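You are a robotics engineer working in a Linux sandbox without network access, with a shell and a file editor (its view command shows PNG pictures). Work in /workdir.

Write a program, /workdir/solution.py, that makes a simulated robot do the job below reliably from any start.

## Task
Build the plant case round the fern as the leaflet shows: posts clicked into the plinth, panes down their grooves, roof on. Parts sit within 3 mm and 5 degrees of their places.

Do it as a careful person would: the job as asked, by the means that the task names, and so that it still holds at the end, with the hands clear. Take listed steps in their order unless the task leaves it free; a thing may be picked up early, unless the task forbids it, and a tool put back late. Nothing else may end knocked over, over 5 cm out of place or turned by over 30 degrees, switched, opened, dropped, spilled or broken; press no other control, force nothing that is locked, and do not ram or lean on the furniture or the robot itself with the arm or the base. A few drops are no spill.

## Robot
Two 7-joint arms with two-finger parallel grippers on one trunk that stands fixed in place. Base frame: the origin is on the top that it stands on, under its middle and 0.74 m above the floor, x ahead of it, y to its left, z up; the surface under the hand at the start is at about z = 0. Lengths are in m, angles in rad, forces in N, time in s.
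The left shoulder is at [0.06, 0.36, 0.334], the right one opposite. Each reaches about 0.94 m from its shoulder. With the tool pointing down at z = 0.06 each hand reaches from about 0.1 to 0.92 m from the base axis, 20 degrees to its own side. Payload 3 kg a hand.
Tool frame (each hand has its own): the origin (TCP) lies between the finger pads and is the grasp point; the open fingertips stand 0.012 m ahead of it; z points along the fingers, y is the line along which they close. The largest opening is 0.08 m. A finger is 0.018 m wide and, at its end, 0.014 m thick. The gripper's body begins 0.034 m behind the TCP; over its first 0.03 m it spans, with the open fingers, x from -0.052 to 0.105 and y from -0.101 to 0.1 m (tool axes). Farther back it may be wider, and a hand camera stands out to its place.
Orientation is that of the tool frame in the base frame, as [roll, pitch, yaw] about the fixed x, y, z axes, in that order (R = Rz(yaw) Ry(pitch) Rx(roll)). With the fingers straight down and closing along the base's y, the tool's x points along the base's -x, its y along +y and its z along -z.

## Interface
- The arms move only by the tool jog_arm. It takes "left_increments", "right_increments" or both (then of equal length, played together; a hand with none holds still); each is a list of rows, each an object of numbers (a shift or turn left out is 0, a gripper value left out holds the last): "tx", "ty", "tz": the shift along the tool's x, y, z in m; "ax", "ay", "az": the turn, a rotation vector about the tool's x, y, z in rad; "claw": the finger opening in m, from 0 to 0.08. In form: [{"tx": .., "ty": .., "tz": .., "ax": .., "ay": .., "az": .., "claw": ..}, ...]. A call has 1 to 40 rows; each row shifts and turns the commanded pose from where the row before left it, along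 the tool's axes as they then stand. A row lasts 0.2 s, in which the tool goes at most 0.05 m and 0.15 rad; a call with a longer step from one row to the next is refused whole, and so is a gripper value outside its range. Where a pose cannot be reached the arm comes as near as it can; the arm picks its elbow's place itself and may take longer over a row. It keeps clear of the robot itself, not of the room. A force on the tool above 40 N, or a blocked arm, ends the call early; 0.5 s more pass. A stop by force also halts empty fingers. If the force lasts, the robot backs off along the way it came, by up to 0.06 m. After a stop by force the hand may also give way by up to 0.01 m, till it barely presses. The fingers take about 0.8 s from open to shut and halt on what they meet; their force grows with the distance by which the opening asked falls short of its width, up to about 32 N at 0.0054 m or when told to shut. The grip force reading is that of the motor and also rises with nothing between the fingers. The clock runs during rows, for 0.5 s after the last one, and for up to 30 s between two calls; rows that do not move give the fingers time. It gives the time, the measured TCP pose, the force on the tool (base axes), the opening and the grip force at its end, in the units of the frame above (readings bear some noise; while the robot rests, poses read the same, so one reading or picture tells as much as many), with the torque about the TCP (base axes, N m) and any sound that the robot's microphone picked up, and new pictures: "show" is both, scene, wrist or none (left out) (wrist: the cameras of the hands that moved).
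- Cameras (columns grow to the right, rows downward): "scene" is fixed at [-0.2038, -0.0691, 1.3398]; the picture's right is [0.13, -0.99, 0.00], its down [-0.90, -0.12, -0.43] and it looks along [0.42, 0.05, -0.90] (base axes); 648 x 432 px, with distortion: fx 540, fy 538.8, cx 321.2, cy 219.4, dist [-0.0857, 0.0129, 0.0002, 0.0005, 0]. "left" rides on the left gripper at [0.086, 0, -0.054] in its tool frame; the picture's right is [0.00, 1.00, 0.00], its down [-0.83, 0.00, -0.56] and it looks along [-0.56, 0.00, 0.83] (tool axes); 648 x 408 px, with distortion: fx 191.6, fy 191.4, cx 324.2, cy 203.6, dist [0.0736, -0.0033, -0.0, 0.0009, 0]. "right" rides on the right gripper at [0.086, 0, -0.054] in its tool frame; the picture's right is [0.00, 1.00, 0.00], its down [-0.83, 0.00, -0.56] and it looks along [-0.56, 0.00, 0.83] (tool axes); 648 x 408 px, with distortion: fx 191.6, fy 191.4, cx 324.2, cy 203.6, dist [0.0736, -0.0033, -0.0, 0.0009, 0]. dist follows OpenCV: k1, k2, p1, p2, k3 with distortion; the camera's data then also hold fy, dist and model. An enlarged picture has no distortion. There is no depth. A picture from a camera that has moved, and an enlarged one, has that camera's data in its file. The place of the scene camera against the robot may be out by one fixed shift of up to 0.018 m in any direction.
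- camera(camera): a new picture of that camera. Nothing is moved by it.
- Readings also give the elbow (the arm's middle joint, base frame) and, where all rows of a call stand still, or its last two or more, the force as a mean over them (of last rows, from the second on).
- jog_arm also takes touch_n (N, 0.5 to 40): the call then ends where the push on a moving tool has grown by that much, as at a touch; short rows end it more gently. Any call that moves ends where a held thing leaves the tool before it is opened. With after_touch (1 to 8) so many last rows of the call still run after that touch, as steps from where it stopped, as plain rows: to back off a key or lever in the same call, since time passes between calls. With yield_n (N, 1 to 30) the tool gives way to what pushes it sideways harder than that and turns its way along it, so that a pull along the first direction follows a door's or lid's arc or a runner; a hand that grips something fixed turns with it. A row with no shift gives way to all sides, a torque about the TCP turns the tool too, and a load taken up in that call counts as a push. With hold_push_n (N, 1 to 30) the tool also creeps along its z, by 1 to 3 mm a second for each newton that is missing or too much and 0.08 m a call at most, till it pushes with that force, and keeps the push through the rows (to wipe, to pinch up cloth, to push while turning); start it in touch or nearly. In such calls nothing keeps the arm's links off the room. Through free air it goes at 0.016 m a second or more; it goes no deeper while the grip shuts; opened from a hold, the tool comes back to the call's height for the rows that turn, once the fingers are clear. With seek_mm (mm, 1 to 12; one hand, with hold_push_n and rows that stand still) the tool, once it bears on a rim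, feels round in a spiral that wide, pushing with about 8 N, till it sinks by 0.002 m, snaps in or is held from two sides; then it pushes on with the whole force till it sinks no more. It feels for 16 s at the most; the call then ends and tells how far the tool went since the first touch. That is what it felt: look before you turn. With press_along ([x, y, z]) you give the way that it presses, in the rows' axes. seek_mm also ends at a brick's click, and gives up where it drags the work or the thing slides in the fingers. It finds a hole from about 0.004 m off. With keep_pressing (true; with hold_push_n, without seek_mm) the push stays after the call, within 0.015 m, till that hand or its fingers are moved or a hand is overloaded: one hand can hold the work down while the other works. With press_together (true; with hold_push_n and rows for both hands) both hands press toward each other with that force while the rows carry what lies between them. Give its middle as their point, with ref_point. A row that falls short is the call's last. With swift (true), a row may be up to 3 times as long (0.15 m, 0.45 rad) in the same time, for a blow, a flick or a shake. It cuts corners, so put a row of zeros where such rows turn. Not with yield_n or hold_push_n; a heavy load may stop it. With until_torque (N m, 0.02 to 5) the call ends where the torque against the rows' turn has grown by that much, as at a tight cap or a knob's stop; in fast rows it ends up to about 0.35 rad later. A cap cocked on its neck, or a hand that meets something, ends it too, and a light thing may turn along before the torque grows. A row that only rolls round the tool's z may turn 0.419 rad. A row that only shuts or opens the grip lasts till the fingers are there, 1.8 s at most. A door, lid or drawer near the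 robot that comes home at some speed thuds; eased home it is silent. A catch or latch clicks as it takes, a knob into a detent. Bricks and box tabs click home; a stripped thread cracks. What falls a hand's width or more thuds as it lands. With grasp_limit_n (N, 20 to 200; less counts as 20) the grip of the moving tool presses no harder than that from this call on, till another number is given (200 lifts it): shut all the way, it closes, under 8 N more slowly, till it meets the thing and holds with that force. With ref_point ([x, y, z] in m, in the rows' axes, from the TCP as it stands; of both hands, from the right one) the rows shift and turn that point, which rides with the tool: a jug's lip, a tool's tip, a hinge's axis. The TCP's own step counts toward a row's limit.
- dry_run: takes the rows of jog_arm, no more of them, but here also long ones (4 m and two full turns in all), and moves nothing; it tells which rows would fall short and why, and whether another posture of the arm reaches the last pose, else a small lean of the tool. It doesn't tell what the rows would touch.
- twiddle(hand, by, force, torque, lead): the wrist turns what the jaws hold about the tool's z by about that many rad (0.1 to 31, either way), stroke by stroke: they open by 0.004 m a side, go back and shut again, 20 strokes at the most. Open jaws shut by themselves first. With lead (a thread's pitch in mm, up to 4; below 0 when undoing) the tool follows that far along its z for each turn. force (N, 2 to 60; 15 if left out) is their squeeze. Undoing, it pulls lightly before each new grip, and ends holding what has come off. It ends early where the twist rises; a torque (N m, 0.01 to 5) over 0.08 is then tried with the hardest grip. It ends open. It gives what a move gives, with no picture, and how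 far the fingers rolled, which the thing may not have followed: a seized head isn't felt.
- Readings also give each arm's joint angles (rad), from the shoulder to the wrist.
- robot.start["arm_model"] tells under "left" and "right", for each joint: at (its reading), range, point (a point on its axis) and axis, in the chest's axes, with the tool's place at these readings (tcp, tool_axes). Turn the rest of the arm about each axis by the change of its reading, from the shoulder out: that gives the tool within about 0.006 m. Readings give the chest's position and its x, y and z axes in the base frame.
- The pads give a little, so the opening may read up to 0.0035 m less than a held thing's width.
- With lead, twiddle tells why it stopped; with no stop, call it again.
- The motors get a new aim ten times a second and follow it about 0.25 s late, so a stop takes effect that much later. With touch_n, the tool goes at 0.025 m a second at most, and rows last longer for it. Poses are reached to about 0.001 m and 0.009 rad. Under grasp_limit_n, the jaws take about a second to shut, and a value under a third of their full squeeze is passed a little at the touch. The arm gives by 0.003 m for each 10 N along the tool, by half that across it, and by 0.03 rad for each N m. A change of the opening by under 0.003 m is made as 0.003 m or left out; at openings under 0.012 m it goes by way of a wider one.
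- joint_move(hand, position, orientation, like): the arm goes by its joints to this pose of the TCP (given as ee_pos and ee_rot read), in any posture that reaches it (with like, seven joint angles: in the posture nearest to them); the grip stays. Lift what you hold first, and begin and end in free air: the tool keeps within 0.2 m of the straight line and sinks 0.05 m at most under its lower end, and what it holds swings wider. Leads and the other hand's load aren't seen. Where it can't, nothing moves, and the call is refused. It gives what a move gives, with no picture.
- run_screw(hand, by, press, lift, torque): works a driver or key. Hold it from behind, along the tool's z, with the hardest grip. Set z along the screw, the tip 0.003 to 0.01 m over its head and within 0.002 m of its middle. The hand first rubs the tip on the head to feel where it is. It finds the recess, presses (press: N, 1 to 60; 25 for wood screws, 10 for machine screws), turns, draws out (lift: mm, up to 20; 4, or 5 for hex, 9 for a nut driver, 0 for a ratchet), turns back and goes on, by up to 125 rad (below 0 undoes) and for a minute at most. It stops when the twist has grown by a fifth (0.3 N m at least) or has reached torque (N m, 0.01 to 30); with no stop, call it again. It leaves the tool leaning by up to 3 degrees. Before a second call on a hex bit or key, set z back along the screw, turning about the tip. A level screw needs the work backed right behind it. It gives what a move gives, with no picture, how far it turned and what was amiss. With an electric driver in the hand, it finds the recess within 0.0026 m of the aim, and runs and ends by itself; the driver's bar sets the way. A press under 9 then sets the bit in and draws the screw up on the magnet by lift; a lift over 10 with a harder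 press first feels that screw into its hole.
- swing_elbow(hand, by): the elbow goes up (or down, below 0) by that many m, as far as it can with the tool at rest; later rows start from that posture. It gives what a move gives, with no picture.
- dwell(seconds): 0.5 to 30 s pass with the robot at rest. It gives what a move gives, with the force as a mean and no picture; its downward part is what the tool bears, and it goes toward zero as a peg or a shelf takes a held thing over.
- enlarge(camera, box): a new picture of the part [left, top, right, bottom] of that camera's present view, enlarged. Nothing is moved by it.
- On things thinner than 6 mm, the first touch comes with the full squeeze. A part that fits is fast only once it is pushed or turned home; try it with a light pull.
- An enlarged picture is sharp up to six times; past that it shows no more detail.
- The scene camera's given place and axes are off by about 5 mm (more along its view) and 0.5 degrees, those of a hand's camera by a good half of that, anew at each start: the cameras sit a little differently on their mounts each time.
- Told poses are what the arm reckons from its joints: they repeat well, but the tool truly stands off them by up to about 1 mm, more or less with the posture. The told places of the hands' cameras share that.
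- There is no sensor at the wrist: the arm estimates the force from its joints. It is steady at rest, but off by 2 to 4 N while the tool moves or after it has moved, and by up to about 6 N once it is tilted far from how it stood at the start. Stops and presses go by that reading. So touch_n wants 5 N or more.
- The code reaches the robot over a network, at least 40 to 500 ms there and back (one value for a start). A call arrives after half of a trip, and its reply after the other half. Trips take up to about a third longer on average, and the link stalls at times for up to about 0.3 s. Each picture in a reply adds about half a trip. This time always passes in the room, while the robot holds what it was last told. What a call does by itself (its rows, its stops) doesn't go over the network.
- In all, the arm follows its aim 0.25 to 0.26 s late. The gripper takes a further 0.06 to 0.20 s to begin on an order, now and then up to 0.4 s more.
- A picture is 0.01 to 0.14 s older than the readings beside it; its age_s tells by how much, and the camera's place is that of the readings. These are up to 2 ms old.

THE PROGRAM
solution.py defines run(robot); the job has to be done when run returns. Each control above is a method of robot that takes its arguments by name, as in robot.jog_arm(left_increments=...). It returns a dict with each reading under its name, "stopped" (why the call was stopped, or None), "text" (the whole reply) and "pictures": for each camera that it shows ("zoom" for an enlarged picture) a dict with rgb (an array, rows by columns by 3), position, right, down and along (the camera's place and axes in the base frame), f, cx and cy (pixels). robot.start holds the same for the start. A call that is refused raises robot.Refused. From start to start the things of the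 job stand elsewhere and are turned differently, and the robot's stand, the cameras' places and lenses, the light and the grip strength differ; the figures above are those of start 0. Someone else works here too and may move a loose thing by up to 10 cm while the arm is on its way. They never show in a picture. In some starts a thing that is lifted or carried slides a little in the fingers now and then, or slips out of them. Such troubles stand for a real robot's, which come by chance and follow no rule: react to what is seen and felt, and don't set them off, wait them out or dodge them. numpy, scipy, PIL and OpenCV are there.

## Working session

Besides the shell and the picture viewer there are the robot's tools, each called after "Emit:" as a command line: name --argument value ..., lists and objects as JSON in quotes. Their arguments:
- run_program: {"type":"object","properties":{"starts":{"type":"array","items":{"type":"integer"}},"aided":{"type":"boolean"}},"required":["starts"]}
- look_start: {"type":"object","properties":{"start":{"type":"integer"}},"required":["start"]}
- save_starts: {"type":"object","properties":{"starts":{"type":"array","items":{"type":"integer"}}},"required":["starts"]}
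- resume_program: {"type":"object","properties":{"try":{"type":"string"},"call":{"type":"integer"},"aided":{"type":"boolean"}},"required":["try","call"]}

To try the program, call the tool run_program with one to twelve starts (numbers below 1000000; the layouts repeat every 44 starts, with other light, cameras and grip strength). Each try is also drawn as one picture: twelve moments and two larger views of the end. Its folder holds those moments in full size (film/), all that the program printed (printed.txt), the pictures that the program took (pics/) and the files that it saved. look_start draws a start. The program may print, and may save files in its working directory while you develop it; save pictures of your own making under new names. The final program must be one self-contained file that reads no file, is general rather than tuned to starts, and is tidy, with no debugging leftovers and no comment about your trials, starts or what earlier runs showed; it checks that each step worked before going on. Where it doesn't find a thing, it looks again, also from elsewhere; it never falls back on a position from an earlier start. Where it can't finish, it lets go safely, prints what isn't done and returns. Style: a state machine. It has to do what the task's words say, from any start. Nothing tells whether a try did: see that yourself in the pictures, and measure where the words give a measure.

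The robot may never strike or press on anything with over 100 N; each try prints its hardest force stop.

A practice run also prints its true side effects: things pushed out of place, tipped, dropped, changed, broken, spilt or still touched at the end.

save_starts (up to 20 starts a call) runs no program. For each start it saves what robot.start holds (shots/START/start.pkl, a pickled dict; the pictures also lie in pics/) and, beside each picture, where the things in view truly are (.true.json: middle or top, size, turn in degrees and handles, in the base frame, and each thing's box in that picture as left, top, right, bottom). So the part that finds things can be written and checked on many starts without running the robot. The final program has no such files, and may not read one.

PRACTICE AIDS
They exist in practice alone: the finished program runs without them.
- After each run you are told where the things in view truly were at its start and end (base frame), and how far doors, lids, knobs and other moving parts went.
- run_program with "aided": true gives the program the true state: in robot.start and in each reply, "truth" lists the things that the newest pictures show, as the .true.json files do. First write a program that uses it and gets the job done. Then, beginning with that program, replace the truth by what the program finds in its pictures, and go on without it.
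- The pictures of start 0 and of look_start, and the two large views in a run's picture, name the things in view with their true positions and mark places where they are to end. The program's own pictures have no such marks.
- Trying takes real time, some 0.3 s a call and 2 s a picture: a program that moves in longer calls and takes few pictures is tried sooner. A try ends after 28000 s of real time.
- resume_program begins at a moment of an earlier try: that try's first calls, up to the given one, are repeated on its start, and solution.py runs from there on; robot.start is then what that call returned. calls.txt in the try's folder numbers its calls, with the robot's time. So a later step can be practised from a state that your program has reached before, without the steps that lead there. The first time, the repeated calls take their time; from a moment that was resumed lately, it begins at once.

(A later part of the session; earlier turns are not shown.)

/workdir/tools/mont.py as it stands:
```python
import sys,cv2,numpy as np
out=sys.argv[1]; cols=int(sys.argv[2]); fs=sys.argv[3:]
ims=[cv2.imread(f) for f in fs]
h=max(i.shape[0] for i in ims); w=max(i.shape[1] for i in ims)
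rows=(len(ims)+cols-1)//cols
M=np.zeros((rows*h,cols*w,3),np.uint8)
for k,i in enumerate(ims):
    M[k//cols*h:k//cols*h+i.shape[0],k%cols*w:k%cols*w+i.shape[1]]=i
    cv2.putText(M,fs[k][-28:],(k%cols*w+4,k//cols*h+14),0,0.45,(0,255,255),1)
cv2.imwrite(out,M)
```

```bash
cd /workdir; cat > tools/summ2.py <<'E'
import json,sys,pickle,numpy as np
names=set()
for i in list(range(48))+[88,89]:
    s=pickle.load(open(f'shots/{i}/start.pkl','rb'))
    th={}
    for c in ['scene','left','right']:
        for t in json.load(open(f'shots/{i}/pics/000_{c}.true.json'))['things']:
            th.setdefault(t['name'],{})[tuple(t['centre'])]=t
            names.add(t['name'])
    def f(n):
        if n not in th: return '---'
        v=list(th[n].values()); t=v[0]
        return f"{t['centre'][0]:.3f},{t['centre'][1]:.3f},{t['centre'][2]:.3f} y{t['yaw']:.0f} t{t['tilt']}"+(f' n{len(v)}' if len(v)>1 else '')
    print(i,'PL',f('slate plinth'),'|F',f('potted button fern'),'|R',f('hipped roof'),'|LB',f('left case parts board'),'|RB',f('right case parts board'),'|L',f('case leaflet'), len(th.get('corner post',[])),len(th.get('long pane',[])),len(th.get('short pane',[])))
print(names)
E
python3 tools/summ2.py
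python3 tools/mont.py view/m1.png 3 shots/{9,10,11,12,13,14,15,16,17}/pics/000_scene.png
python3 tools/mont.py view/m2.png 3 shots/{18,19,20,21,22,23,24,25,26}/pics/000_scene.png
python3 tools/mont.py view/m3.png 3 shots/{27,28,29,30,31,32,33,34,35}/pics/000_scene.png
python3 tools/mont.py view/m4.png 3 shots/{36,37,38,39,40,41,42,43,44}/pics/000_scene.png
```

```text
0 PL 0.354,-0.064,0.015 y-98 t0 |F 0.302,-0.240,0.060 y-35 t0 |R 0.471,0.279,0.047 y-99 t0 |LB 0.346,0.239,0.014 y-93 t0 |RB 0.370,-0.375,0.019 y-90 t0 |L 0.640,-0.070,0.133 y-90 t0 4 2 2
1 PL 0.385,-0.036,0.015 y32 t0 |F 0.140,-0.202,0.027 y-103 t90 |R 0.407,0.324,0.047 y-18 t0 |LB 0.354,0.281,0.014 y-95 t0 |RB 0.370,-0.325,0.019 y-90 t0 |L 0.640,-0.020,0.133 y-90 t0 4 2 2
2 PL 0.355,-0.043,0.015 y179 t0 |F 0.234,-0.143,0.027 y14 t90 |R 0.358,0.301,0.047 y-89 t0 |LB 0.353,0.246,0.014 y-85 t0 |RB 0.370,-0.375,0.019 y-90 t0 |L 0.644,-0.074,0.133 y-89 t0 4 2 2
3 PL 0.302,-0.061,0.015 y-53 t0 |F 0.248,-0.253,0.060 y179 t0 |R 0.416,0.293,0.047 y-105 t0 |LB 0.350,0.248,0.014 y-88 t0 |RB 0.370,-0.375,0.019 y-90 t0 |L 0.640,-0.070,0.133 y-90 t0 4 2 2
4 PL 0.361,0.068,0.015 y-86 t0 |F 0.214,-0.196,0.060 y16 t0 |R 0.396,0.320,0.047 y-97 t0 |LB 0.363,0.402,0.014 y-89 t0 |RB 0.370,-0.225,0.019 y-90 t0 |L 0.640,0.080,0.133 y-90 t0 4 2 2
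5 PL 0.323,-0.029,0.015 y-27 t0 |F --- |R 0.402,0.321,0.047 y-126 t0 |LB 0.353,0.283,0.014 y-90 t0 |RB 0.370,-0.325,0.019 y-90 t0 |L 0.646,0.001,0.133 y-90 t0 4 2 2
6 PL 0.394,-0.068,0.015 y173 t0 |F 0.158,-0.230,0.027 y75 t92 |R 0.378,0.175,0.047 y169 t0 |LB 0.348,0.238,0.014 y-87 t0 |RB 0.370,-0.375,0.019 y-90 t0 |L 0.648,-0.089,0.133 y-90 t0 4 2 2
7 PL 0.389,-0.081,0.015 y163 t0 |F 0.152,-0.202,0.027 y-90 t90 |R 0.394,0.287,0.047 y1 t0 |LB 0.350,0.238,0.014 y-93 t0 |RB 0.370,-0.375,0.019 y-90 t0 |L 0.640,-0.070,0.133 y-90 t0 4 2 2
8 PL 0.381,-0.018,0.015 y-64 t0 |F 0.117,-0.230,0.051 y69 t0 |R 0.398,0.346,0.047 y174 t0 |LB 0.351,0.287,0.014 y-87 t0 |RB 0.370,-0.325,0.019 y-90 t0 |L 0.640,-0.020,0.133 y-90 t0 4 2 2
9 PL 0.415,-0.031,0.015 y-99 t0 |F 0.247,-0.181,0.060 y180 t0 |R 0.391,0.251,0.047 y-102 t0 |LB 0.358,0.289,0.014 y-88 t0 |RB 0.370,-0.325,0.019 y-90 t0 |L 0.642,0.065,0.133 y-91 t0 4 2 2
10 PL 0.353,-0.077,0.015 y-122 t0 |F 0.228,-0.268,0.060 y27 t0 |R 0.434,0.287,0.047 y-11 t0 |LB --- |RB 0.370,-0.375,0.019 y-90 t0 |L 0.645,-0.073,0.133 y-89 t0 4 2 2
11 PL 0.405,-0.067,0.015 y102 t0 |F 0.266,-0.257,0.060 y-86 t0 |R 0.395,0.311,0.047 y-24 t0 |LB 0.343,0.244,0.014 y-91 t0 |RB 0.370,-0.375,0.019 y-90 t0 |L 0.640,-0.070,0.133 y-90 t0 4 2 2
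12 PL 0.315,0.031,0.015 y-159 t0 |F --- |R 0.448,0.413,0.047 y-178 t0 |LB 0.354,0.334,0.014 y-89 t0 |RB 0.370,-0.275,0.019 y-90 t0 |L 0.648,0.014,0.133 y-90 t0 4 2 2
13 PL 0.371,-0.080,0.015 y-80 t0 |F 0.223,-0.239,0.060 y151 t0 |R 0.409,0.173,0.047 y80 t0 |LB 0.361,0.254,0.014 y-90 t0 |RB 0.370,-0.375,0.019 y-90 t0 |L 0.648,-0.069,0.133 y-90 t0 4 2 2
14 PL 0.339,0.020,0.015 y-114 t0 |F 0.136,-0.202,0.027 y-97 t90 |R 0.396,0.337,0.047 y109 t0 |LB 0.356,0.332,0.014 y-92 t0 |RB --- |L 0.644,0.058,0.133 y-90 t0 4 2 2
15 PL 0.320,-0.063,0.015 y2 t0 |F 0.237,-0.273,0.060 y-17 t0 |R 0.403,0.231,0.047 y-94 t0 |LB 0.343,0.234,0.014 y-94 t0 |RB 0.370,-0.375,0.019 y-90 t0 |L 0.640,-0.070,0.133 y-90 t0 4 2 2
16 PL 0.313,-0.048,0.015 y-4 t0 |F 0.290,-0.155,0.037 y2 t73 |R 0.367,0.233,0.047 y-178 t0 |LB --- |RB 0.370,-0.375,0.019 y-90 t0 |L 0.640,-0.070,0.133 y-90 t0 4 2 2
17 PL 0.278,0.028,0.015 y-128 t0 |F 0.187,-0.200,0.060 y68 t0 |R 0.343,0.386,0.047 y-11 t0 |LB 0.316,0.341,0.014 y-91 t0 |RB 0.320,-0.275,0.019 y-90 t0 |L 0.595,0.023,0.133 y-91 t0 4 2 2
18 PL 0.317,-0.016,0.015 y-180 t0 |F 0.174,-0.261,0.051 y-163 t0 |R 0.378,0.257,0.047 y173 t0 |LB 0.347,0.275,0.014 y-92 t0 |RB 0.370,-0.325,0.019 y-90 t0 |L 0.640,-0.020,0.133 y-90 t0 4 2 2
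19 PL 0.407,-0.105,0.015 y-160 t0 |F 0.251,-0.149,0.027 y-179 t90 |R 0.408,0.190,0.047 y105 t0 |LB 0.345,0.242,0.014 y-83 t0 |RB 0.370,-0.375,0.019 y-90 t0 |L 0.646,-0.063,0.133 y-90 t0 4 2 2
20 PL 0.298,-0.080,0.015 y31 t0 |F --- |R 0.473,0.273,0.047 y-169 t0 |LB 0.351,0.256,0.014 y-88 t0 |RB 0.370,-0.375,0.019 y-90 t0 |L 0.640,-0.070,0.133 y-90 t0 4 2 2
21 PL 0.382,0.017,0.015 y-36 t0 |F 0.121,-0.125,0.051 y-82 t0 |R 0.409,0.266,0.047 y81 t0 |LB 0.353,0.341,0.014 y-87 t0 |RB --- |L 0.647,0.031,0.133 y-89 t0 4 2 2
22 PL 0.413,0.018,0.015 y71 t0 |F 0.073,-0.192,0.051 y-162 t0 |R 0.440,0.383,0.047 y62 t0 |LB 0.365,0.328,0.014 y-91 t0 |RB 0.370,-0.275,0.019 y-90 t0 |L 0.640,0.030,0.133 y-90 t0 4 2 2
23 PL 0.313,-0.075,0.015 y79 t0 |F 0.250,-0.239,0.060 y70 t0 |R 0.470,0.277,0.047 y79 t0 |LB 0.343,0.234,0.014 y-91 t0 |RB 0.370,-0.375,0.019 y-90 t0 |L 0.643,-0.059,0.133 y-89 t0 4 2 2
24 PL 0.367,-0.039,0.015 y-86 t0 |F 0.066,-0.172,0.051 y-71 t0 |R 0.424,0.323,0.047 y146 t0 |LB 0.320,0.285,0.014 y-90 t0 |RB 0.320,-0.325,0.019 y-90 t0 |L 0.590,-0.020,0.133 y-90 t0 4 2 2
25 PL 0.345,-0.087,0.015 y-159 t0 |F 0.163,-0.246,0.051 y-141 t0 |R 0.371,0.334,0.047 y-3 t0 |LB 0.344,0.241,0.014 y-92 t0 |RB 0.370,-0.375,0.019 y-90 t0 |L 0.647,-0.055,0.133 y-90 t0 4 2 2
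26 PL 0.317,0.107,0.015 y20 t0 |F --- |R 0.506,0.388,0.047 y-4 t0 |LB 0.370,0.385,0.014 y-90 t0 |RB 0.370,-0.225,0.019 y-90 t0 |L 0.640,0.080,0.133 y-90 t0 4 2 2
27 PL 0.299,0.029,0.015 y-58 t0 |F 0.247,-0.223,0.060 y146 t0 |R 0.470,0.366,0.047 y-17 t0 |LB 0.350,0.335,0.014 y-95 t0 |RB 0.370,-0.275,0.019 y-90 t0 |L 0.640,0.030,0.133 y-90 t0 4 2 2
28 PL 0.381,0.049,0.015 y-168 t0 |F --- |R 0.428,0.259,0.047 y180 t0 |LB 0.370,0.335,0.014 y-90 t0 |RB 0.370,-0.275,0.019 y-90 t0 |L 0.645,0.020,0.133 y-90 t0 4 2 2
29 PL 0.418,0.094,0.015 y178 t0 |F 0.157,-0.082,0.051 y-164 t0 |R 0.395,0.413,0.047 y35 t0 |LB 0.355,0.389,0.014 y-92 t0 |RB 0.370,-0.225,0.019 y-90 t0 |L 0.640,0.080,0.133 y-90 t0 4 2 2
30 PL 0.310,-0.066,0.015 y-161 t0 |F --- |R 0.437,0.290,0.047 y97 t0 |LB 0.320,0.235,0.014 y-90 t0 |RB --- |L 0.590,-0.070,0.133 y-90 t0 4 2 1
31 PL 0.380,0.026,0.015 y-147 t0 |F 0.240,-0.242,0.060 y-25 t0 |R 0.430,0.378,0.047 y97 t0 |LB 0.344,0.333,0.014 y-87 t0 |RB 0.370,-0.275,0.019 y-90 t0 |L 0.640,0.030,0.133 y-90 t0 4 2 2
32 PL 0.300,0.015,0.015 y-55 t0 |F 0.148,-0.224,0.051 y60 t0 |R 0.427,0.357,0.047 y-89 t0 |LB 0.347,0.336,0.014 y-88 t0 |RB 0.370,-0.275,0.019 y-90 t0 |L 0.643,0.055,0.133 y-91 t0 4 2 2
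33 PL 0.323,-0.084,0.015 y65 t0 |F 0.128,-0.126,0.027 y-82 t90 |R 0.390,0.239,0.047 y47 t0 |LB 0.353,0.239,0.014 y-89 t0 |RB 0.370,-0.375,0.019 y-90 t0 |L 0.646,-0.082,0.133 y-91 t0 4 2 2
34 PL 0.398,0.037,0.015 y4 t0 |F --- |R 0.397,0.361,0.047 y143 t0 |LB 0.358,0.333,0.014 y-91 t0 |RB 0.370,-0.275,0.019 y-90 t0 |L 0.642,0.037,0.133 y-90 t0 4 2 2
35 PL 0.289,0.076,0.015 y153 t0 |F 0.268,-0.181,0.060 y-23 t0 |R 0.479,0.440,0.047 y-165 t0 |LB 0.343,0.386,0.014 y-90 t0 |RB 0.370,-0.225,0.019 y-90 t0 |L 0.640,0.080,0.133 y-90 t0 4 2 2
36 PL 0.376,0.065,0.015 y10 t0 |F 0.248,-0.166,0.060 y117 t0 |R 0.472,0.372,0.047 y-48 t0 |LB 0.370,0.335,0.014 y-90 t0 |RB 0.370,-0.275,0.019 y-90 t0 |L 0.640,0.030,0.133 y-90 t0 4 2 2
37 PL 0.397,0.018,0.015 y12 t0 |F 0.243,-0.222,0.060 y120 t0 |R 0.452,0.303,0.047 y175 t0 |LB 0.366,0.295,0.014 y-91 t0 |RB 0.370,-0.325,0.019 y-90 t0 |L 0.641,-0.006,0.133 y-90 t0 4 2 2
38 PL 0.274,-0.072,0.015 y115 t0 |F 0.212,-0.306,0.060 y126 t0 |R 0.458,0.264,0.047 y-170 t0 |LB --- |RB 0.320,-0.375,0.019 y-90 t0 |L 0.593,-0.094,0.133 y-90 t0 4 2 2
39 PL 0.264,-0.016,0.015 y103 t0 |F 0.067,-0.170,0.051 y-45 t0 |R 0.326,0.255,0.047 y97 t0 |LB 0.311,0.285,0.014 y-87 t0 |RB 0.320,-0.325,0.019 y-90 t0 |L 0.590,-0.020,0.133 y-90 t0 4 2 2
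40 PL 0.340,0.027,0.015 y170 t0 |F --- |R 0.382,0.348,0.047 y-15 t0 |LB 0.351,0.353,0.014 y-90 t0 |RB 0.370,-0.275,0.019 y-90 t0 |L 0.640,0.030,0.133 y-90 t0 4 2 2
41 PL 0.383,-0.048,0.015 y163 t0 |F 0.224,-0.339,0.060 y113 t0 |R 0.438,0.291,0.047 y-75 t0 |LB 0.355,0.247,0.014 y-92 t0 |RB 0.370,-0.375,0.019 y-90 t0 |L 0.640,-0.070,0.133 y-90 t0 4 2 2
42 PL 0.329,-0.017,0.015 y83 t0 |F 0.101,-0.216,0.051 y-135 t0 |R 0.392,0.339,0.047 y-148 t0 |LB 0.355,0.278,0.014 y-90 t0 |RB 0.370,-0.325,0.019 y-90 t0 |L 0.643,-0.021,0.133 y-89 t0 4 2 2
43 PL 0.316,-0.065,0.015 y161 t0 |F 0.120,-0.234,0.027 y95 t90 |R 0.391,0.330,0.047 y-5 t0 |LB 0.352,0.242,0.014 y-91 t0 |RB 0.370,-0.375,0.019 y-90 t0 |L 0.641,0.025,0.133 y-89 t0 4 2 2
44 PL 0.354,-0.064,0.015 y-99 t0 |F 0.302,-0.240,0.060 y-35 t0 |R 0.471,0.279,0.047 y-99 t0 |LB --- |RB 0.370,-0.375,0.019 y-90 t0 |L 0.640,-0.070,0.133 y-90 t0 4 2 2
45 PL 0.385,-0.036,0.015 y32 t0 |F 0.140,-0.202,0.027 y-103 t90 |R 0.407,0.324,0.047 y-18 t0 |LB 0.354,0.281,0.014 y-95 t0 |RB 0.370,-0.325,0.019 y-90 t0 |L 0.640,-0.020,0.133 y-90 t0 4 2 2
46 PL 0.355,-0.043,0.015 y179 t0 |F 0.234,-0.143,0.027 y14 t90 |R 0.358,0.301,0.047 y-89 t0 |LB 0.353,0.246,0.014 y-85 t0 |RB 0.370,-0.375,0.019 y-90 t0 |L 0.644,-0.074,0.133 y-89 t0 4 2 2
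47 PL 0.302,-0.061,0.015 y-53 t0 |F 0.248,-0.253,0.060 y179 t0 |R 0.416,0.293,0.047 y-105 t0 |LB 0.350,0.248,0.014 y-88 t0 |RB 0.370,-0.375,0.019 y-90 t0 |L 0.640,-0.070,0.133 y-90 t0 4 2 2
88 PL 0.354,-0.064,0.015 y-98 t0 |F 0.302,-0.240,0.060 y-35 t0 |R 0.471,0.279,0.047 y-99 t0 |LB 0.346,0.239,0.014 y-93 t0 |RB 0.370,-0.375,0.019 y-90 t0 |L 0.640,-0.070,0.133 y-90 t0 4 2 2
89 PL 0.385,-0.036,0.015 y32 t0 |F 0.140,-0.202,0.027 y-103 t90 |R 0.407,0.324,0.047 y-18 t0 |LB 0.354,0.281,0.014 y-95 t0 |RB 0.370,-0.325,0.019 y-90 t0 |L 0.640,-0.020,0.133 y-90 t0 4 2 2
{'potted button fern', 'hipped roof', 'long pane', 'right case parts board', 'yellow cloth', 'left case parts board', 'short pane', 'slate plinth', 'potted snake plant', 'case leaflet', 'corner post'}
```

View /workdir/view/m1.png

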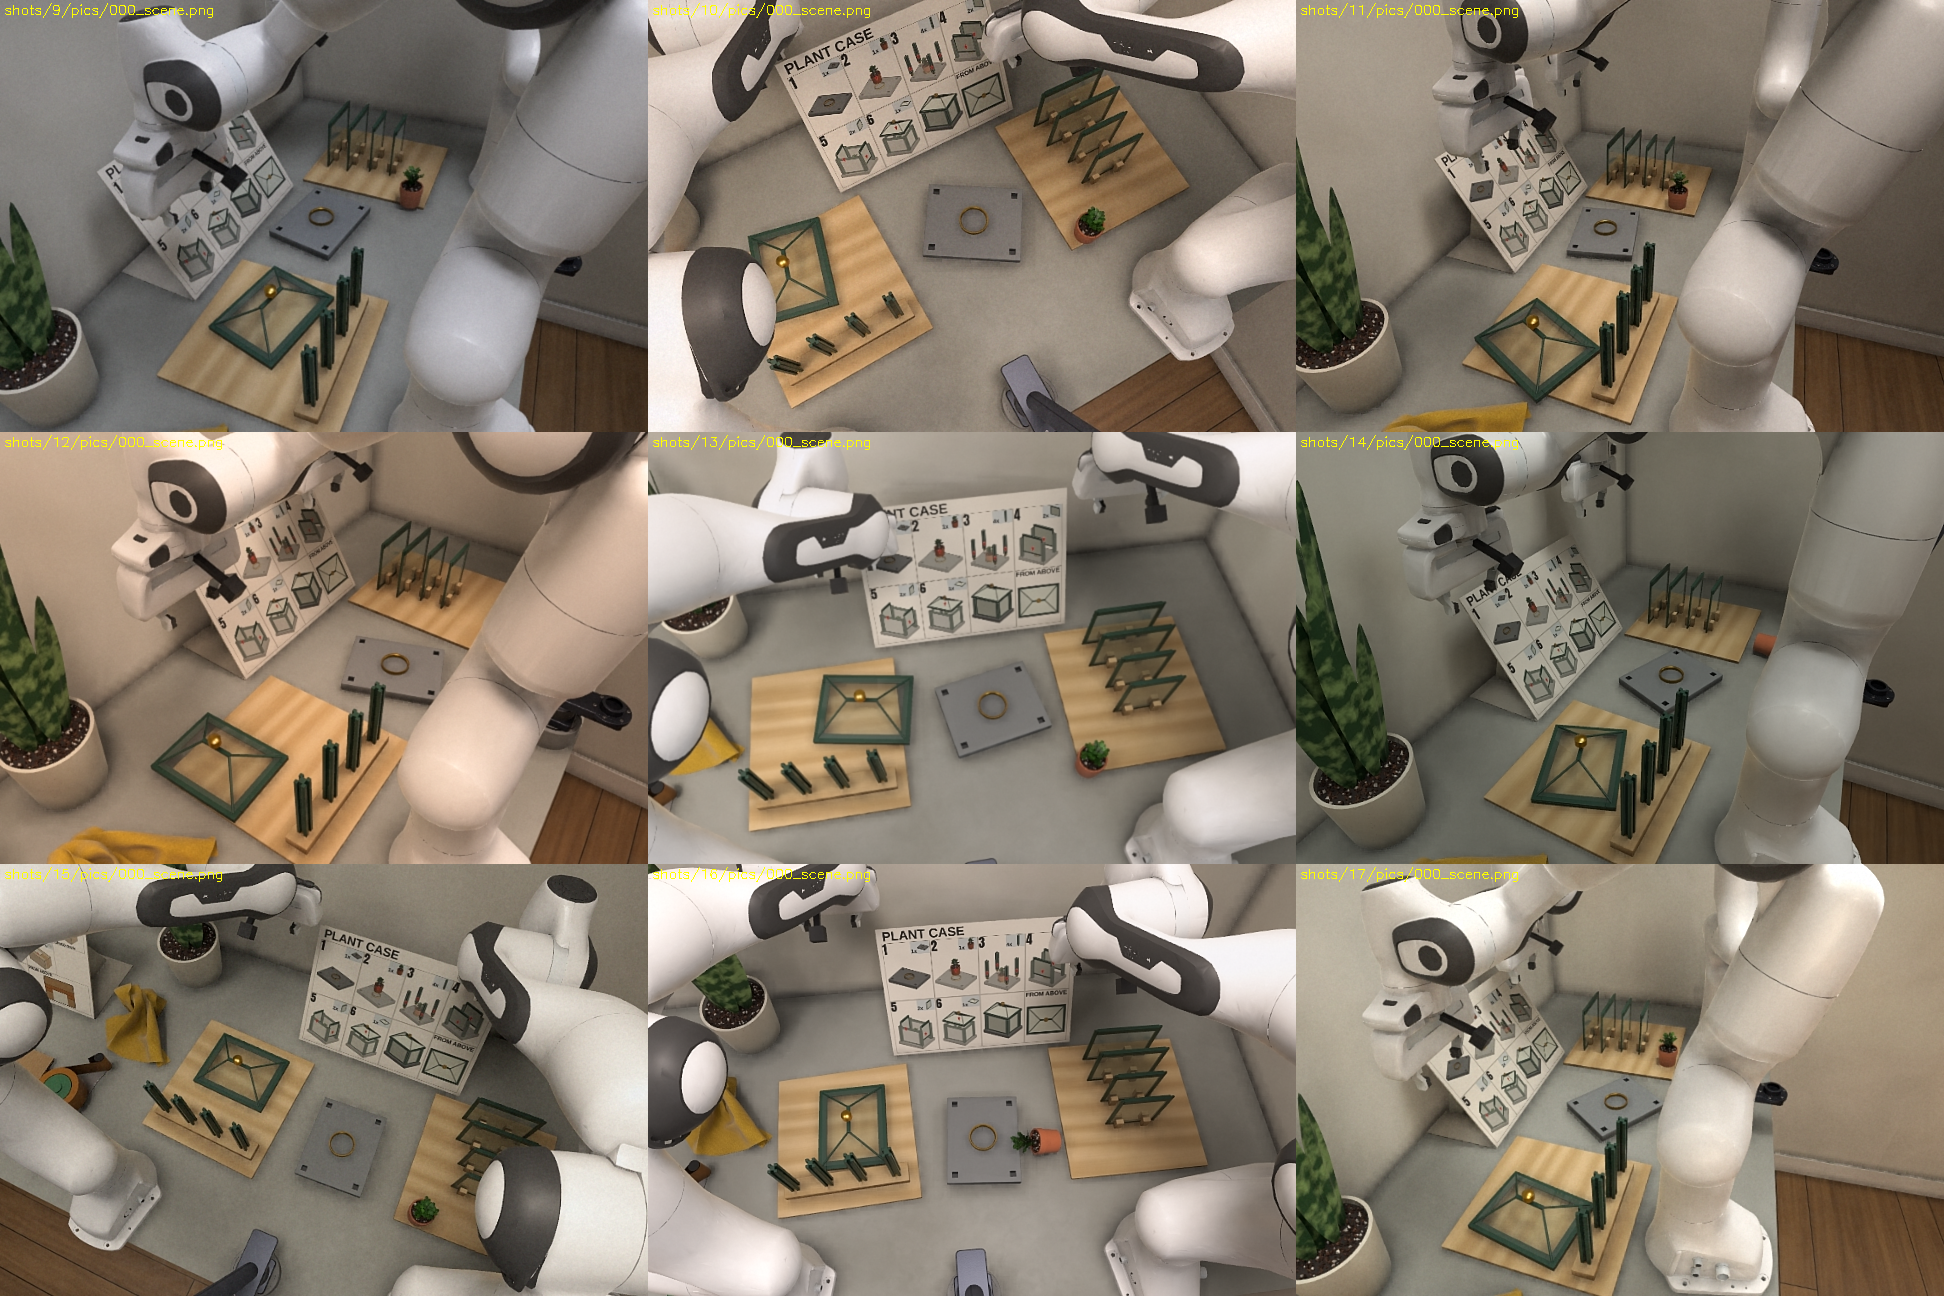

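View /workdir/view/m4.png

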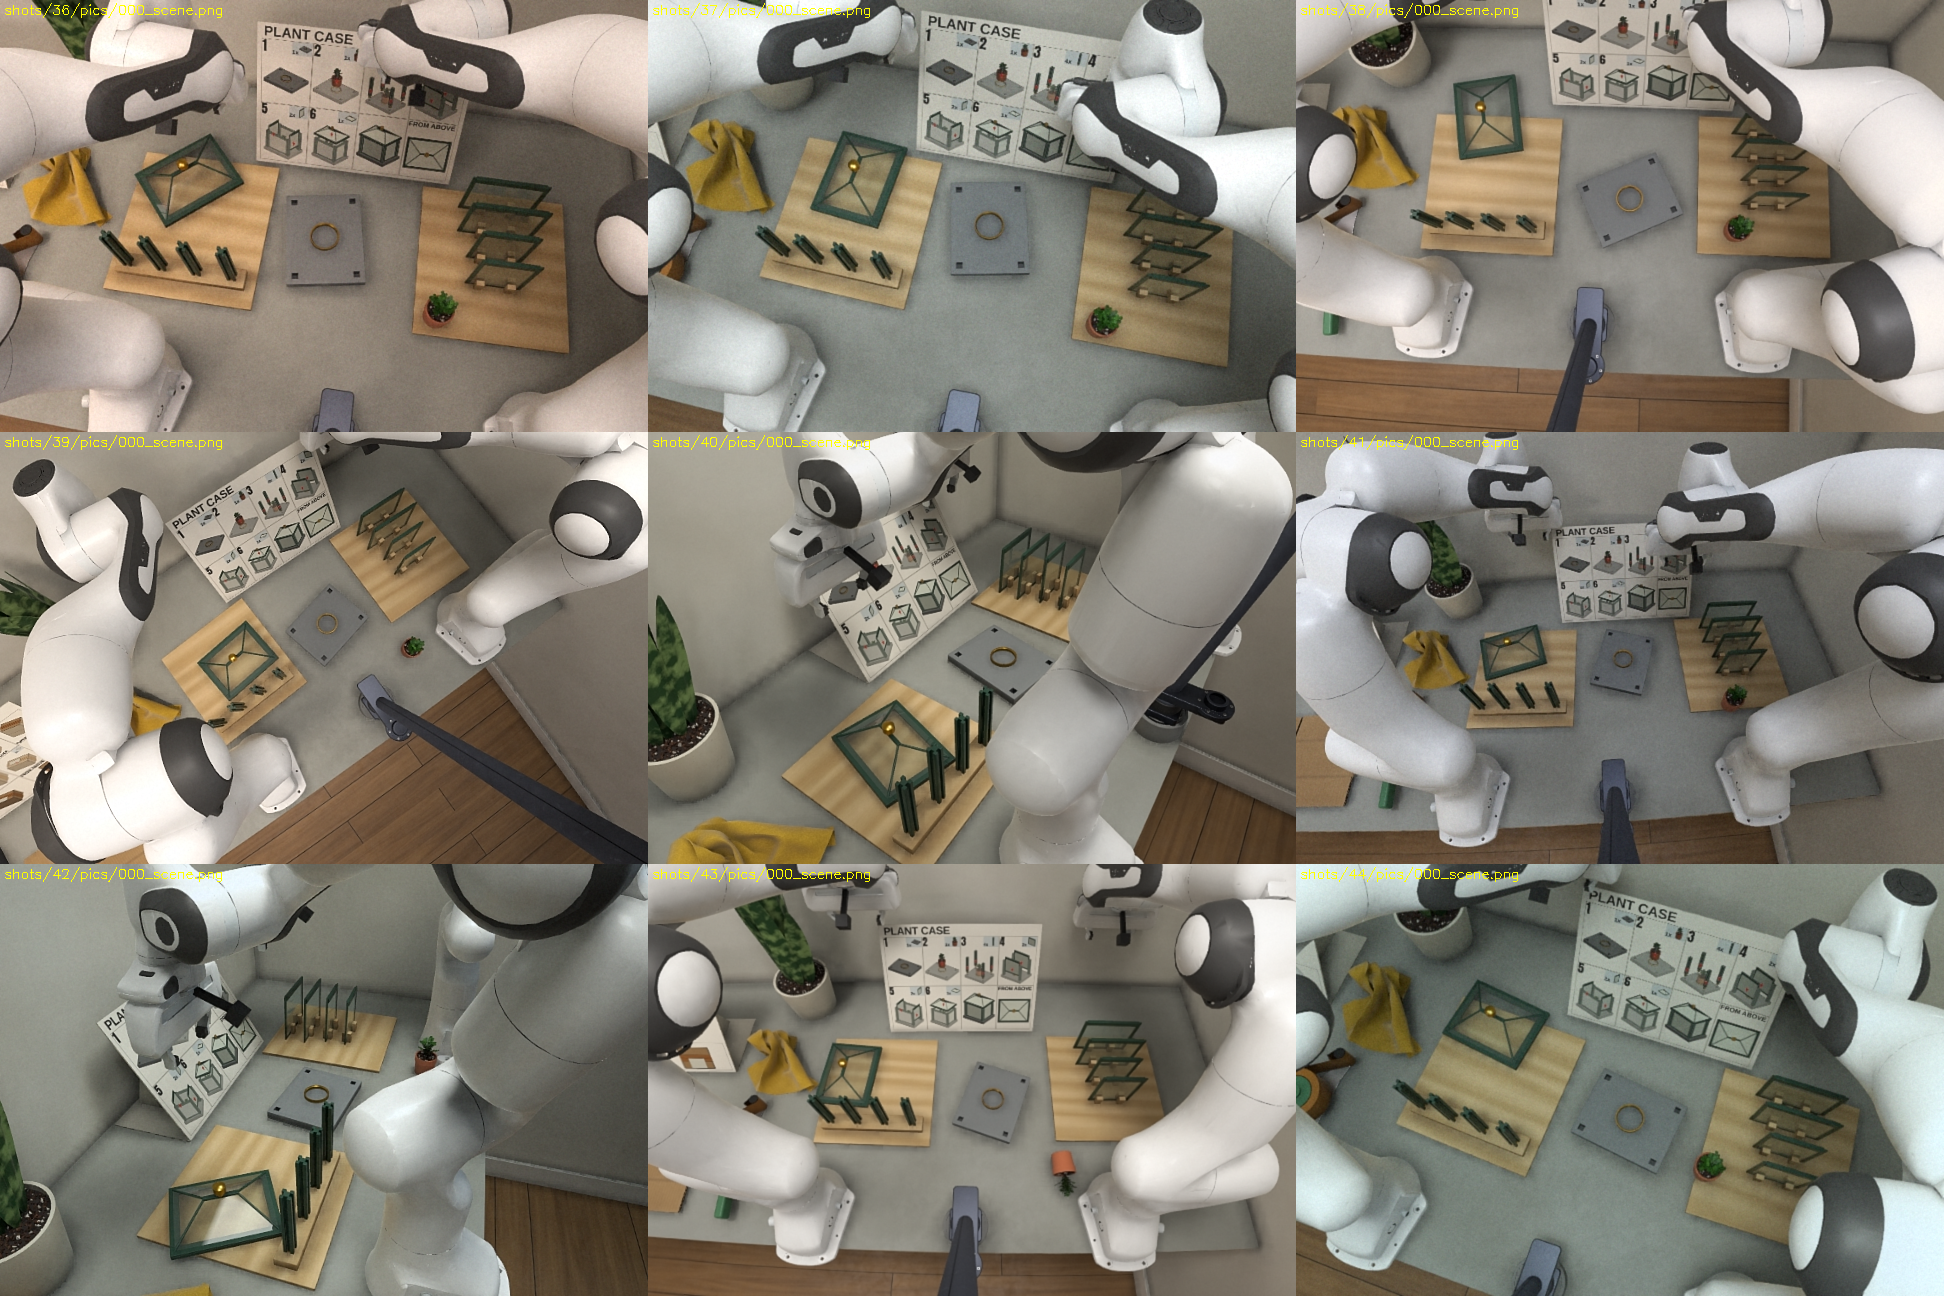

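```bash
cd /workdir; mkdir -p dev; cat > dev/base.py <<'E'
import numpy as np, cv2, pickle, json, time
from scipy.spatial.transform import Rotation as Rot

def down(yaw):
    return Rot.from_euler('z', yaw).as_matrix() @ np.diag([-1.0, 1.0, -1.0])

class Bot:
    def __init__(s, robot):
        s.r = robot; s.last = robot.start; s.n = 0
    def pose(s, h):
        return np.array(s.last[h+'_ee_pos']), Rot.from_euler('xyz', s.last[h+'_ee_rot']).as_matrix()
    def rows(s, h, p, R, v=0.04, w=0.12):
        p0, R0 = s.pose(h)
        rv = Rot.from_matrix(R0.T @ R).as_rotvec()
        n = int(max(1, np.ceil(np.linalg.norm(p-p0)/v), np.ceil(np.linalg.norm(rv)/w)))
        out = []; Rk = R0
        for k in range(n):
            d = Rk.T @ (p-p0)/n
            out.append(dict(tx=d[0], ty=d[1], tz=d[2], ax=rv[0]/n, ay=rv[1]/n, az=rv[2]/n))
            Rk = Rk @ Rot.from_rotvec(rv/n).as_matrix()
        return [{k: float(x) for k, x in r.items()} for r in out]
    def move(s, h, p, R, v=0.04, w=0.12, **kw):
        p = np.array(p, float)
        rows = s.rows(h, p, R, v, w)
        for i in range(0, len(rows), 40):
            s.last = s.r.jog_arm(**{h+'_increments': rows[i:i+40]}, **kw)
        q, Q = s.pose(h)
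        print('move', h, np.round(p, 4), 'err', np.round((q-p)*1000, 1), np.round(np.degrees(Rot.from_matrix(Q @ R.T).as_rotvec()), 2), 'F', s.last[h+'_contact_force'], 'stop', s.last['stopped'], 't', s.last['t'], 'J', s.last[h+'_joint angles'])
        return s.last
    def claw(s, h, c, **kw):
        s.last = s.r.jog_arm(**{h+'_increments': [dict(claw=c)]}, **kw)
        print('claw', h, c, s.last[h+'_opening'], s.last[h+'_finger_force'], s.last[h+'_contact_force'], s.last['t'])
    def save(s, name, pic, rep=None):
        cv2.imwrite(name+'.png', pic['rgb'][:, :, ::-1])
        pickle.dump(dict(pic=pic, rep={k: v for k, v in (rep or {}).items() if k != 'pictures'}), open(name+'.pkl', 'wb'))
    def shot(s, cam, name):
        rep = s.r.camera(camera=cam); pic = rep['pictures'][cam]; s.save(name, pic, rep); return pic
    def zoom(s, cam, box, name):
        rep = s.r.enlarge(camera=cam, box=[int(b) for b in box]); pic = rep['pictures']['zoom']; s.save(name, pic, rep); return pic

def project(pic, P):
    P = np.atleast_2d(P) - pic['position']
    x = P @ pic['right']/(P @ pic['along']); y = P @ pic['down']/(P @ pic['along'])
    if pic.get('dist') is not None:
        k1, k2, p1, p2, k3 = pic['dist']; r2 = x*x+y*y; g = 1+k1*r2+k2*r2*r2+k3*r2**3
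        x, y = x*g+2*p1*x*y+p2*(r2+2*x*x), y*g+p1*(r2+2*y*y)+2*p2*x*y
    return np.stack([pic['f']*x+pic['cx'], pic.get('fy', pic['f'])*y+pic['cy']], 1)

def boxaround(pic, P, w):
    u, v = project(pic, P)[0]; h = w*408/648
    return [max(0,u-w/2), max(0,v-h/2), min(647,u+w/2), min(407,v+h/2)]
E
cat > dev/ex1.py <<'E'
def run(robot):
    b = Bot(robot)
    print(json.dumps(robot.start.get('truth'))[:1500])
    b.move('right', [0.42, -0.35, 0.32], down(0))
    b.move('left', [0.45, 0.2, 0.33], down(0))
    p = b.shot('scene', 'a_scene')
    print(b.last['text'])
    z = b.zoom('scene', [280, 70, 446, 195], 'leaf')
    print({k: (v if k != 'rgb' else v.shape) for k, v in z.items()})
    b.zoom('scene', [285, 80, 367, 135], 'leaf1')
    b.zoom('scene', [360, 85, 442, 140], 'leaf2')
    b.zoom('scene', [285, 130, 367, 185], 'leaf3')
    b.zoom('scene', [360, 135, 442, 190], 'leaf4')
    b.move('left', [0.33, 0.03, 0.22], down(0))
    p = b.shot('left', 'l1')
    for i, P in enumerate([[0.6, 0.07, 0.17], [0.6, -0.03, 0.17],[0.6, -0.13, 0.17], [0.6, -0.23, 0.17], [0.57, 0.07, 0.06], [0.57, -0.03, 0.06],[0.57, -0.13, 0.06], [0.57, -0.23, 0.06]]):
        z = b.zoom('left', boxaround(p, P, 120), 'lf%d' % i)
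    print({k: (v if k != 'rgb' else v.shape) for k, v in z.items()})
    b.move('left', [0.32, -0.06, 0.12], down(0))
    p = b.shot('left', 'l2')
    b.zoom('left', boxaround(p, [0.354,-0.064,0.03], 300), 'pl')
    b.zoom('left', boxaround(p, [0.304,0.02,0.03], 108), 'pl_s')
    b.zoom('left', boxaround(p, [0.354,-0.064,0.03], 108), 'pl_r')
    b.zoom('left', boxaround(p, [0.302,-0.24,0.06], 200), 'fern')
    b.move('left', [0.32, -0.06, 0.24], down(0))
    b.move('left', [0.26, 0.21, 0.22], down(0))
    p = b.shot('left', 'l3')
    b.zoom('left', boxaround(p, [0.239,0.21,0.162], 108), 'post_top')
    b.zoom('left', boxaround(p, [0.239,0.21,0.03], 108), 'post_foot')
    b.zoom('left', boxaround(p, [0.243,0.28,0.1], 216), 'post2')
    b.zoom('left', boxaround(p, [0.471,0.279,0.05], 216), 'roof')
    b.move('right', [0.33, -0.375, 0.21], down(0))
    p = b.shot('right', 'r1')
    b.zoom('right', boxaround(p, [0.324,-0.375,0.08], 260), 'pane')
    b.zoom('right', boxaround(p, [0.324,-0.322,0.14], 108), 'pane_c')
E
cat dev/base.py dev/ex1.py > solution.py
```

```text
(no output)
```

Emit:
run_program --starts '[0]' --aided true

```text
start 0: the program ran to its end; ended at 27 s after 35 calls; force stops 0; side effects: none; picture: runs/005_start0/film.png
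truly, at the start (base frame, m): slate plinth middle [0.354, -0.064, 0.015], turned -98.0 degrees; potted button fern middle [0.302, -0.24, 0.06], turned -35.0 degrees; long pane middle [0.489, -0.375, 0.075], turned -90.0 degrees; short pane middle [0.324, -0.375, 0.075], turned -90.0 degrees; short pane middle [0.379, -0.375, 0.075], turned -90.0 degrees; long pane middle [0.434, -0.375, 0.075], turned -90.0 degrees; hipped roof middle [0.471, 0.279, 0.047], turned -99.0 degrees; corner post middle [0.247, 0.35, 0.087], turned -93.0 degrees; corner post middle [0.243, 0.28, 0.087], turned -93.0 degrees; corner post middle [0.239, 0.21, 0.087], turned -93.0 degrees; corner post middle [0.235, 0.14, 0.087], turned -93.0 degrees; case leaflet middle [0.64, -0.07, 0.133], turned -90.0 degrees; potted snake plant middle [0.652, 0.485, 0.289], turned 90.0 degrees; right case parts board middle [0.37, -0.375, 0.019], turned -90.0 degrees; left case parts board middle [0.346, 0.239, 0.014], turned -93.0 degrees; yellow cloth middle [0.447, 0.548, 0.025], its own corners [[0.515, 0.613, 0.001], [0.461, 0.528, 0.001], [0.366, 0.416, 0.001], [0.409, 0.641, 0.004]], 25% lying open
truly, at the end (base frame, m): slate plinth middle [0.354, -0.064, 0.015], turned -98.0 degrees; potted button fern middle [0.302, -0.24, 0.06], turned -35.0 degrees; long pane middle [0.489, -0.375, 0.075], turned -90.0 degrees; short pane middle [0.324, -0.375, 0.075], turned -90.0 degrees; short pane middle [0.379, -0.375, 0.075], turned -90.0 degrees; long pane middle [0.434, -0.375, 0.075], turned -90.0 degrees; hipped roof middle [0.471, 0.279, 0.047], turned -99.0 degrees; corner post middle [0.247, 0.35, 0.087], turned -93.0 degrees; corner post middle [0.243, 0.28, 0.087], turned -93.0 degrees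; corner post middle [0.239, 0.21, 0.087], turned -93.0 degrees; corner post middle [0.235, 0.14, 0.087], turned -93.0 degrees; right case parts board middle [0.37, -0.375, 0.019], turned -90.0 degrees; left case parts board middle [0.346, 0.239, 0.014], turned -93.0 degrees; yellow cloth middle [0.447, 0.548, 0.025], its own corners [[0.515, 0.613, 0.001], [0.461, 0.528, 0.001], [0.366, 0.416, 0.001], [0.409, 0.641, 0.004]], 25% lying open; green tape gun middle [0.146, 0.598, 0.029], turned 4.0 degrees; case leaflet middle [0.64, -0.07, 0.133], turned -90.0 degrees
], "yaw": -93.0, "tilt": 0, "foot_top_z": [0.012, 0.162]}, {"name": "corner post", "centre"
move right [ 0.42 -0.35  0.32] err [-0.7  0.7 -0.1] [ 0.15 -0.11 -0.02] F [1.0, 0.9, -0.3] stop None t 1.9 J [0.098, -0.579, -0.066, 2.663, -0.04, 1.056, 0.063]
move left [0.45 0.2  0.33] err [-0.3 -0.1  0.1] [ 0.09 -0.11  0.09] F [0.5, 0.5, 0.6] stop None t 3.5 J [0.18, -0.387, 0.199, 2.475, 0.084, 1.047, 0.323]
t: 3.5
left_ee_pos: [0.4497, 0.1999, 0.3301]
left_ee_rot: [3.14, 0.002, -3.14]
left_contact_force: [0.5, 0.5, 0.6]
left_moment: [0.03, -0.02, 0.16]
left_opening: 0.0799
left_finger_force: 0.0
left_joint angles: [0.18, -0.387, 0.199, 2.475, 0.084, 1.047, 0.323]
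left_elbow: [0.0129, 0.3522, 0.6571]
right_ee_pos: [0.4192, -0.3493, 0.3198]
right_ee_rot: [3.139, 0.0, -3.142]
right_contact_force: [1.1, 1.1, -0.1]
right_moment: [-0.19, 0.1, -0.05]
right_opening: 0.0799
right_finger_force: 0.1
right_joint angles: [0.098, -0.579, -0.066, 2.662, -0.04, 1.059, 0.063]
right_elbow: [-0.0429, -0.3759, 0.644]
left joints allow a turn about the tool's z of: [4.189, -2.443]
chest position: [-0.0001, 0.0001, 0.3339]
chest axes: [[1.0, 0.0001, 0.0], [-0.0001, 1.0, 0.0], [0.0, 0.0, 1.0]]
{'position': array([-0.2038, -0.0691,  1.3398]), 'right': array([ 0.1274, -0.9919,  0.    ]), 'down': array([-0.8974, -0.1153, -0.426 ]), 'along': array([ 0.4225,  0.0543, -0.9047]), 'f': 1855.6, 'cx': 178.4, 'cy': 520.3, 'age_s': 0.076, 'rgb': (436, 648, 3)}
move left [0.33 0.03 0.22] err [ 0.  -0.2  0.1] [ 0.09 -0.   -0.02] F [1.8, -1.4, 1.1] stop None t 8.5 J [0.36, -0.216, 0.538, 2.601, 0.162, 0.737, 0.766]
{'position': array([0.2439, 0.0297, 0.275 ]), 'right': array([0.0012, 1.    , 0.0025]), 'down': array([ 0.8279, -0.0024,  0.5609]), 'along': array([ 0.5609,  0.0015, -0.8279]), 'f': 1069.0, 'cx': 1087.6, 'cy': -236.8, 'age_s': 0.016, 'rgb': (411, 648, 3)}
move left [ 0.32 -0.06  0.12] err [ 0.1 -0.2  0.3] [0.03 0.11 0.09] F [-0.3, -3.3, 0.2] stop None t 14.2 J [0.431, 0.264, 0.557, 2.414, -0.274, 0.52, 1.213]
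move left [ 0.32 -0.06  0.24] err [-0.4  1.2  0.4] [-0.26  0.11  0.09] F [2.4, -2.5, 0.6] stop None t 17.9 J [0.367, -0.051, 0.648, 2.375, 0.049, 0.805, 0.983]
move left [0.26 0.21 0.22] err [ 1.1 -0.4  0.4] [-0.09 -0.29 -0.21] F [0.4, -1.9, 2.2] stop None t 20.5 J [-0.168, -1.299, 0.995, 3.033, 0.976, 1.354, -0.079]
move right [ 0.33  -0.375  0.21 ] err [ 0.9 -0.7  0.6] [ 0.15 -0.11 -0.02] F [0.2, -0.3, -0.6] stop None t 25.1 J [0.579, -0.939, -0.815, 3.023, -0.756, 1.021, 0.478]
```

```bash
cd /workdir; ls runs/005_start0 runs/005_start0/*/ | head -100; cd runs/005_start0; python3 ../../tools/mont.py ../../view/m1.png 2 leaf1.png leaf2.png leaf3.png leaf4.png
```

```text
runs/005_start0:
a_scene.pkl
a_scene.png
calls.txt
fern.pkl
fern.png
film
film.png
l1.pkl
l1.png
l2.pkl
l2.png
l3.pkl
l3.png
leaf.pkl
leaf.png
leaf1.pkl
leaf1.png
leaf2.pkl
leaf2.png
leaf3.pkl
leaf3.png
leaf4.pkl
leaf4.png
lf0.pkl
lf0.png
lf1.pkl
lf1.png
lf2.pkl
lf2.png
lf3.pkl
lf3.png
lf4.pkl
lf4.png
lf5.pkl
lf5.png
lf6.pkl
lf6.png
lf7.pkl
lf7.png
pane.pkl
pane.png
pane_c.pkl
pane_c.png
pics
pl.pkl
pl.png
pl_r.pkl
pl_r.png
pl_s.pkl
pl_s.png
post2.pkl
post2.png
post_foot.pkl
post_foot.png
post_top.pkl
post_top.png
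printed.txt
r1.pkl
r1.png
roof.pkl
roof.png
solution.py

runs/005_start0/film/:
00_0s.png
01_4s.png
02_4s.png
03_9s.png
04_9s.png
05_14s.png
06_14s.png
07_20s.png
08_20s.png
09_26s.png
10_26s.png
11_27s.png

runs/005_start0/pics/:
000_left.json
000_left.png
000_right.json
000_right.png
000_scene.json
000_scene.png
003_scene.json
003_scene.png
004_zoom.json
004_zoom.png
005_zoom.json
005_zoom.png
006_zoom.json
006_zoom.png
007_zoom.json
007_zoom.png
008_zoom.json
008_zoom.png
010_left.json
010_left.png
012_zoom.json
```

View /workdir/view/m1.png

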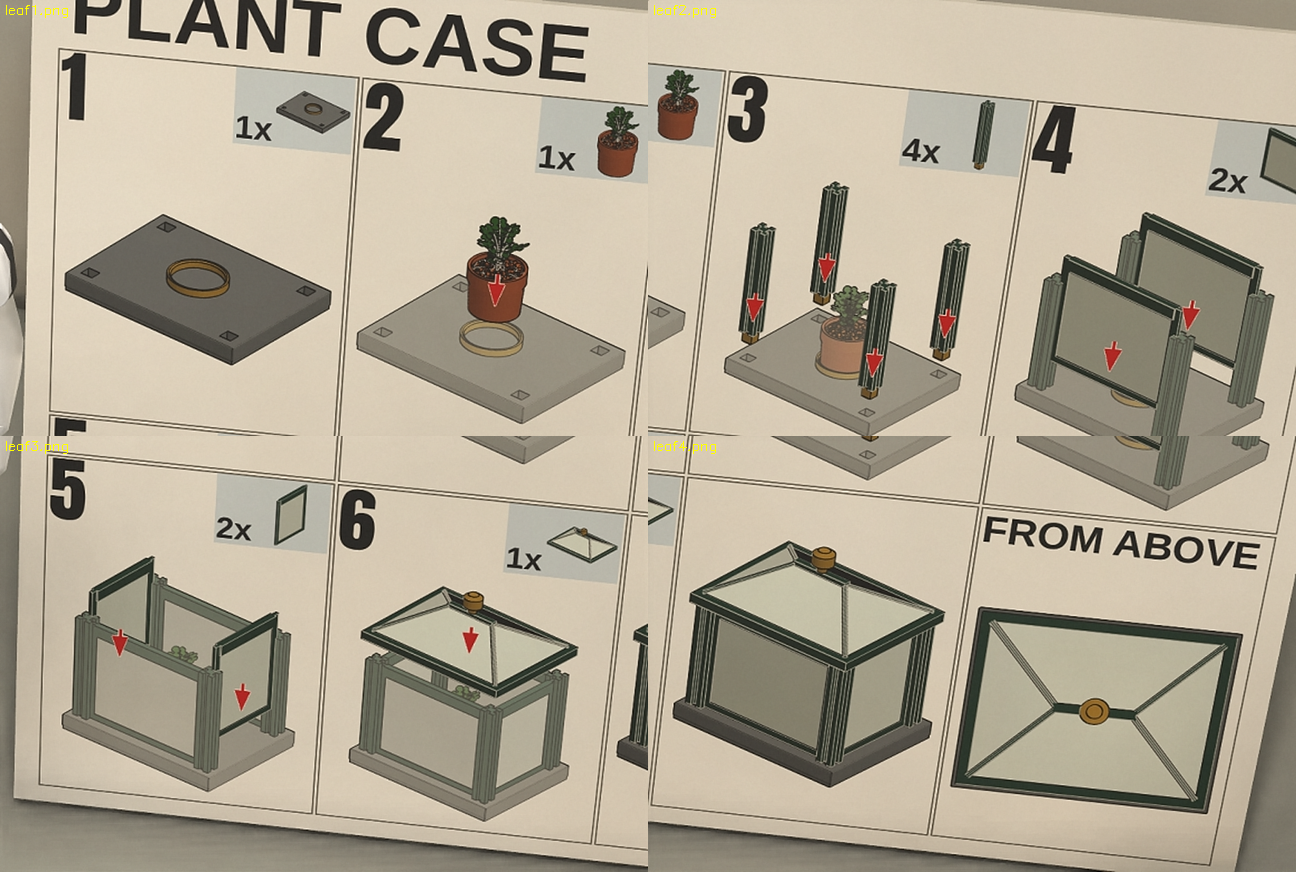

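```bash
cd /workdir/runs/005_start0; python3 ../../tools/mont.py ../../view/m1.png 3 l2.png pl.png pl_s.png fern.png l3.png post_top.png post_foot.png post2.png roof.png r1.png pane.png pane_c.png
```

```text
(no output)
```

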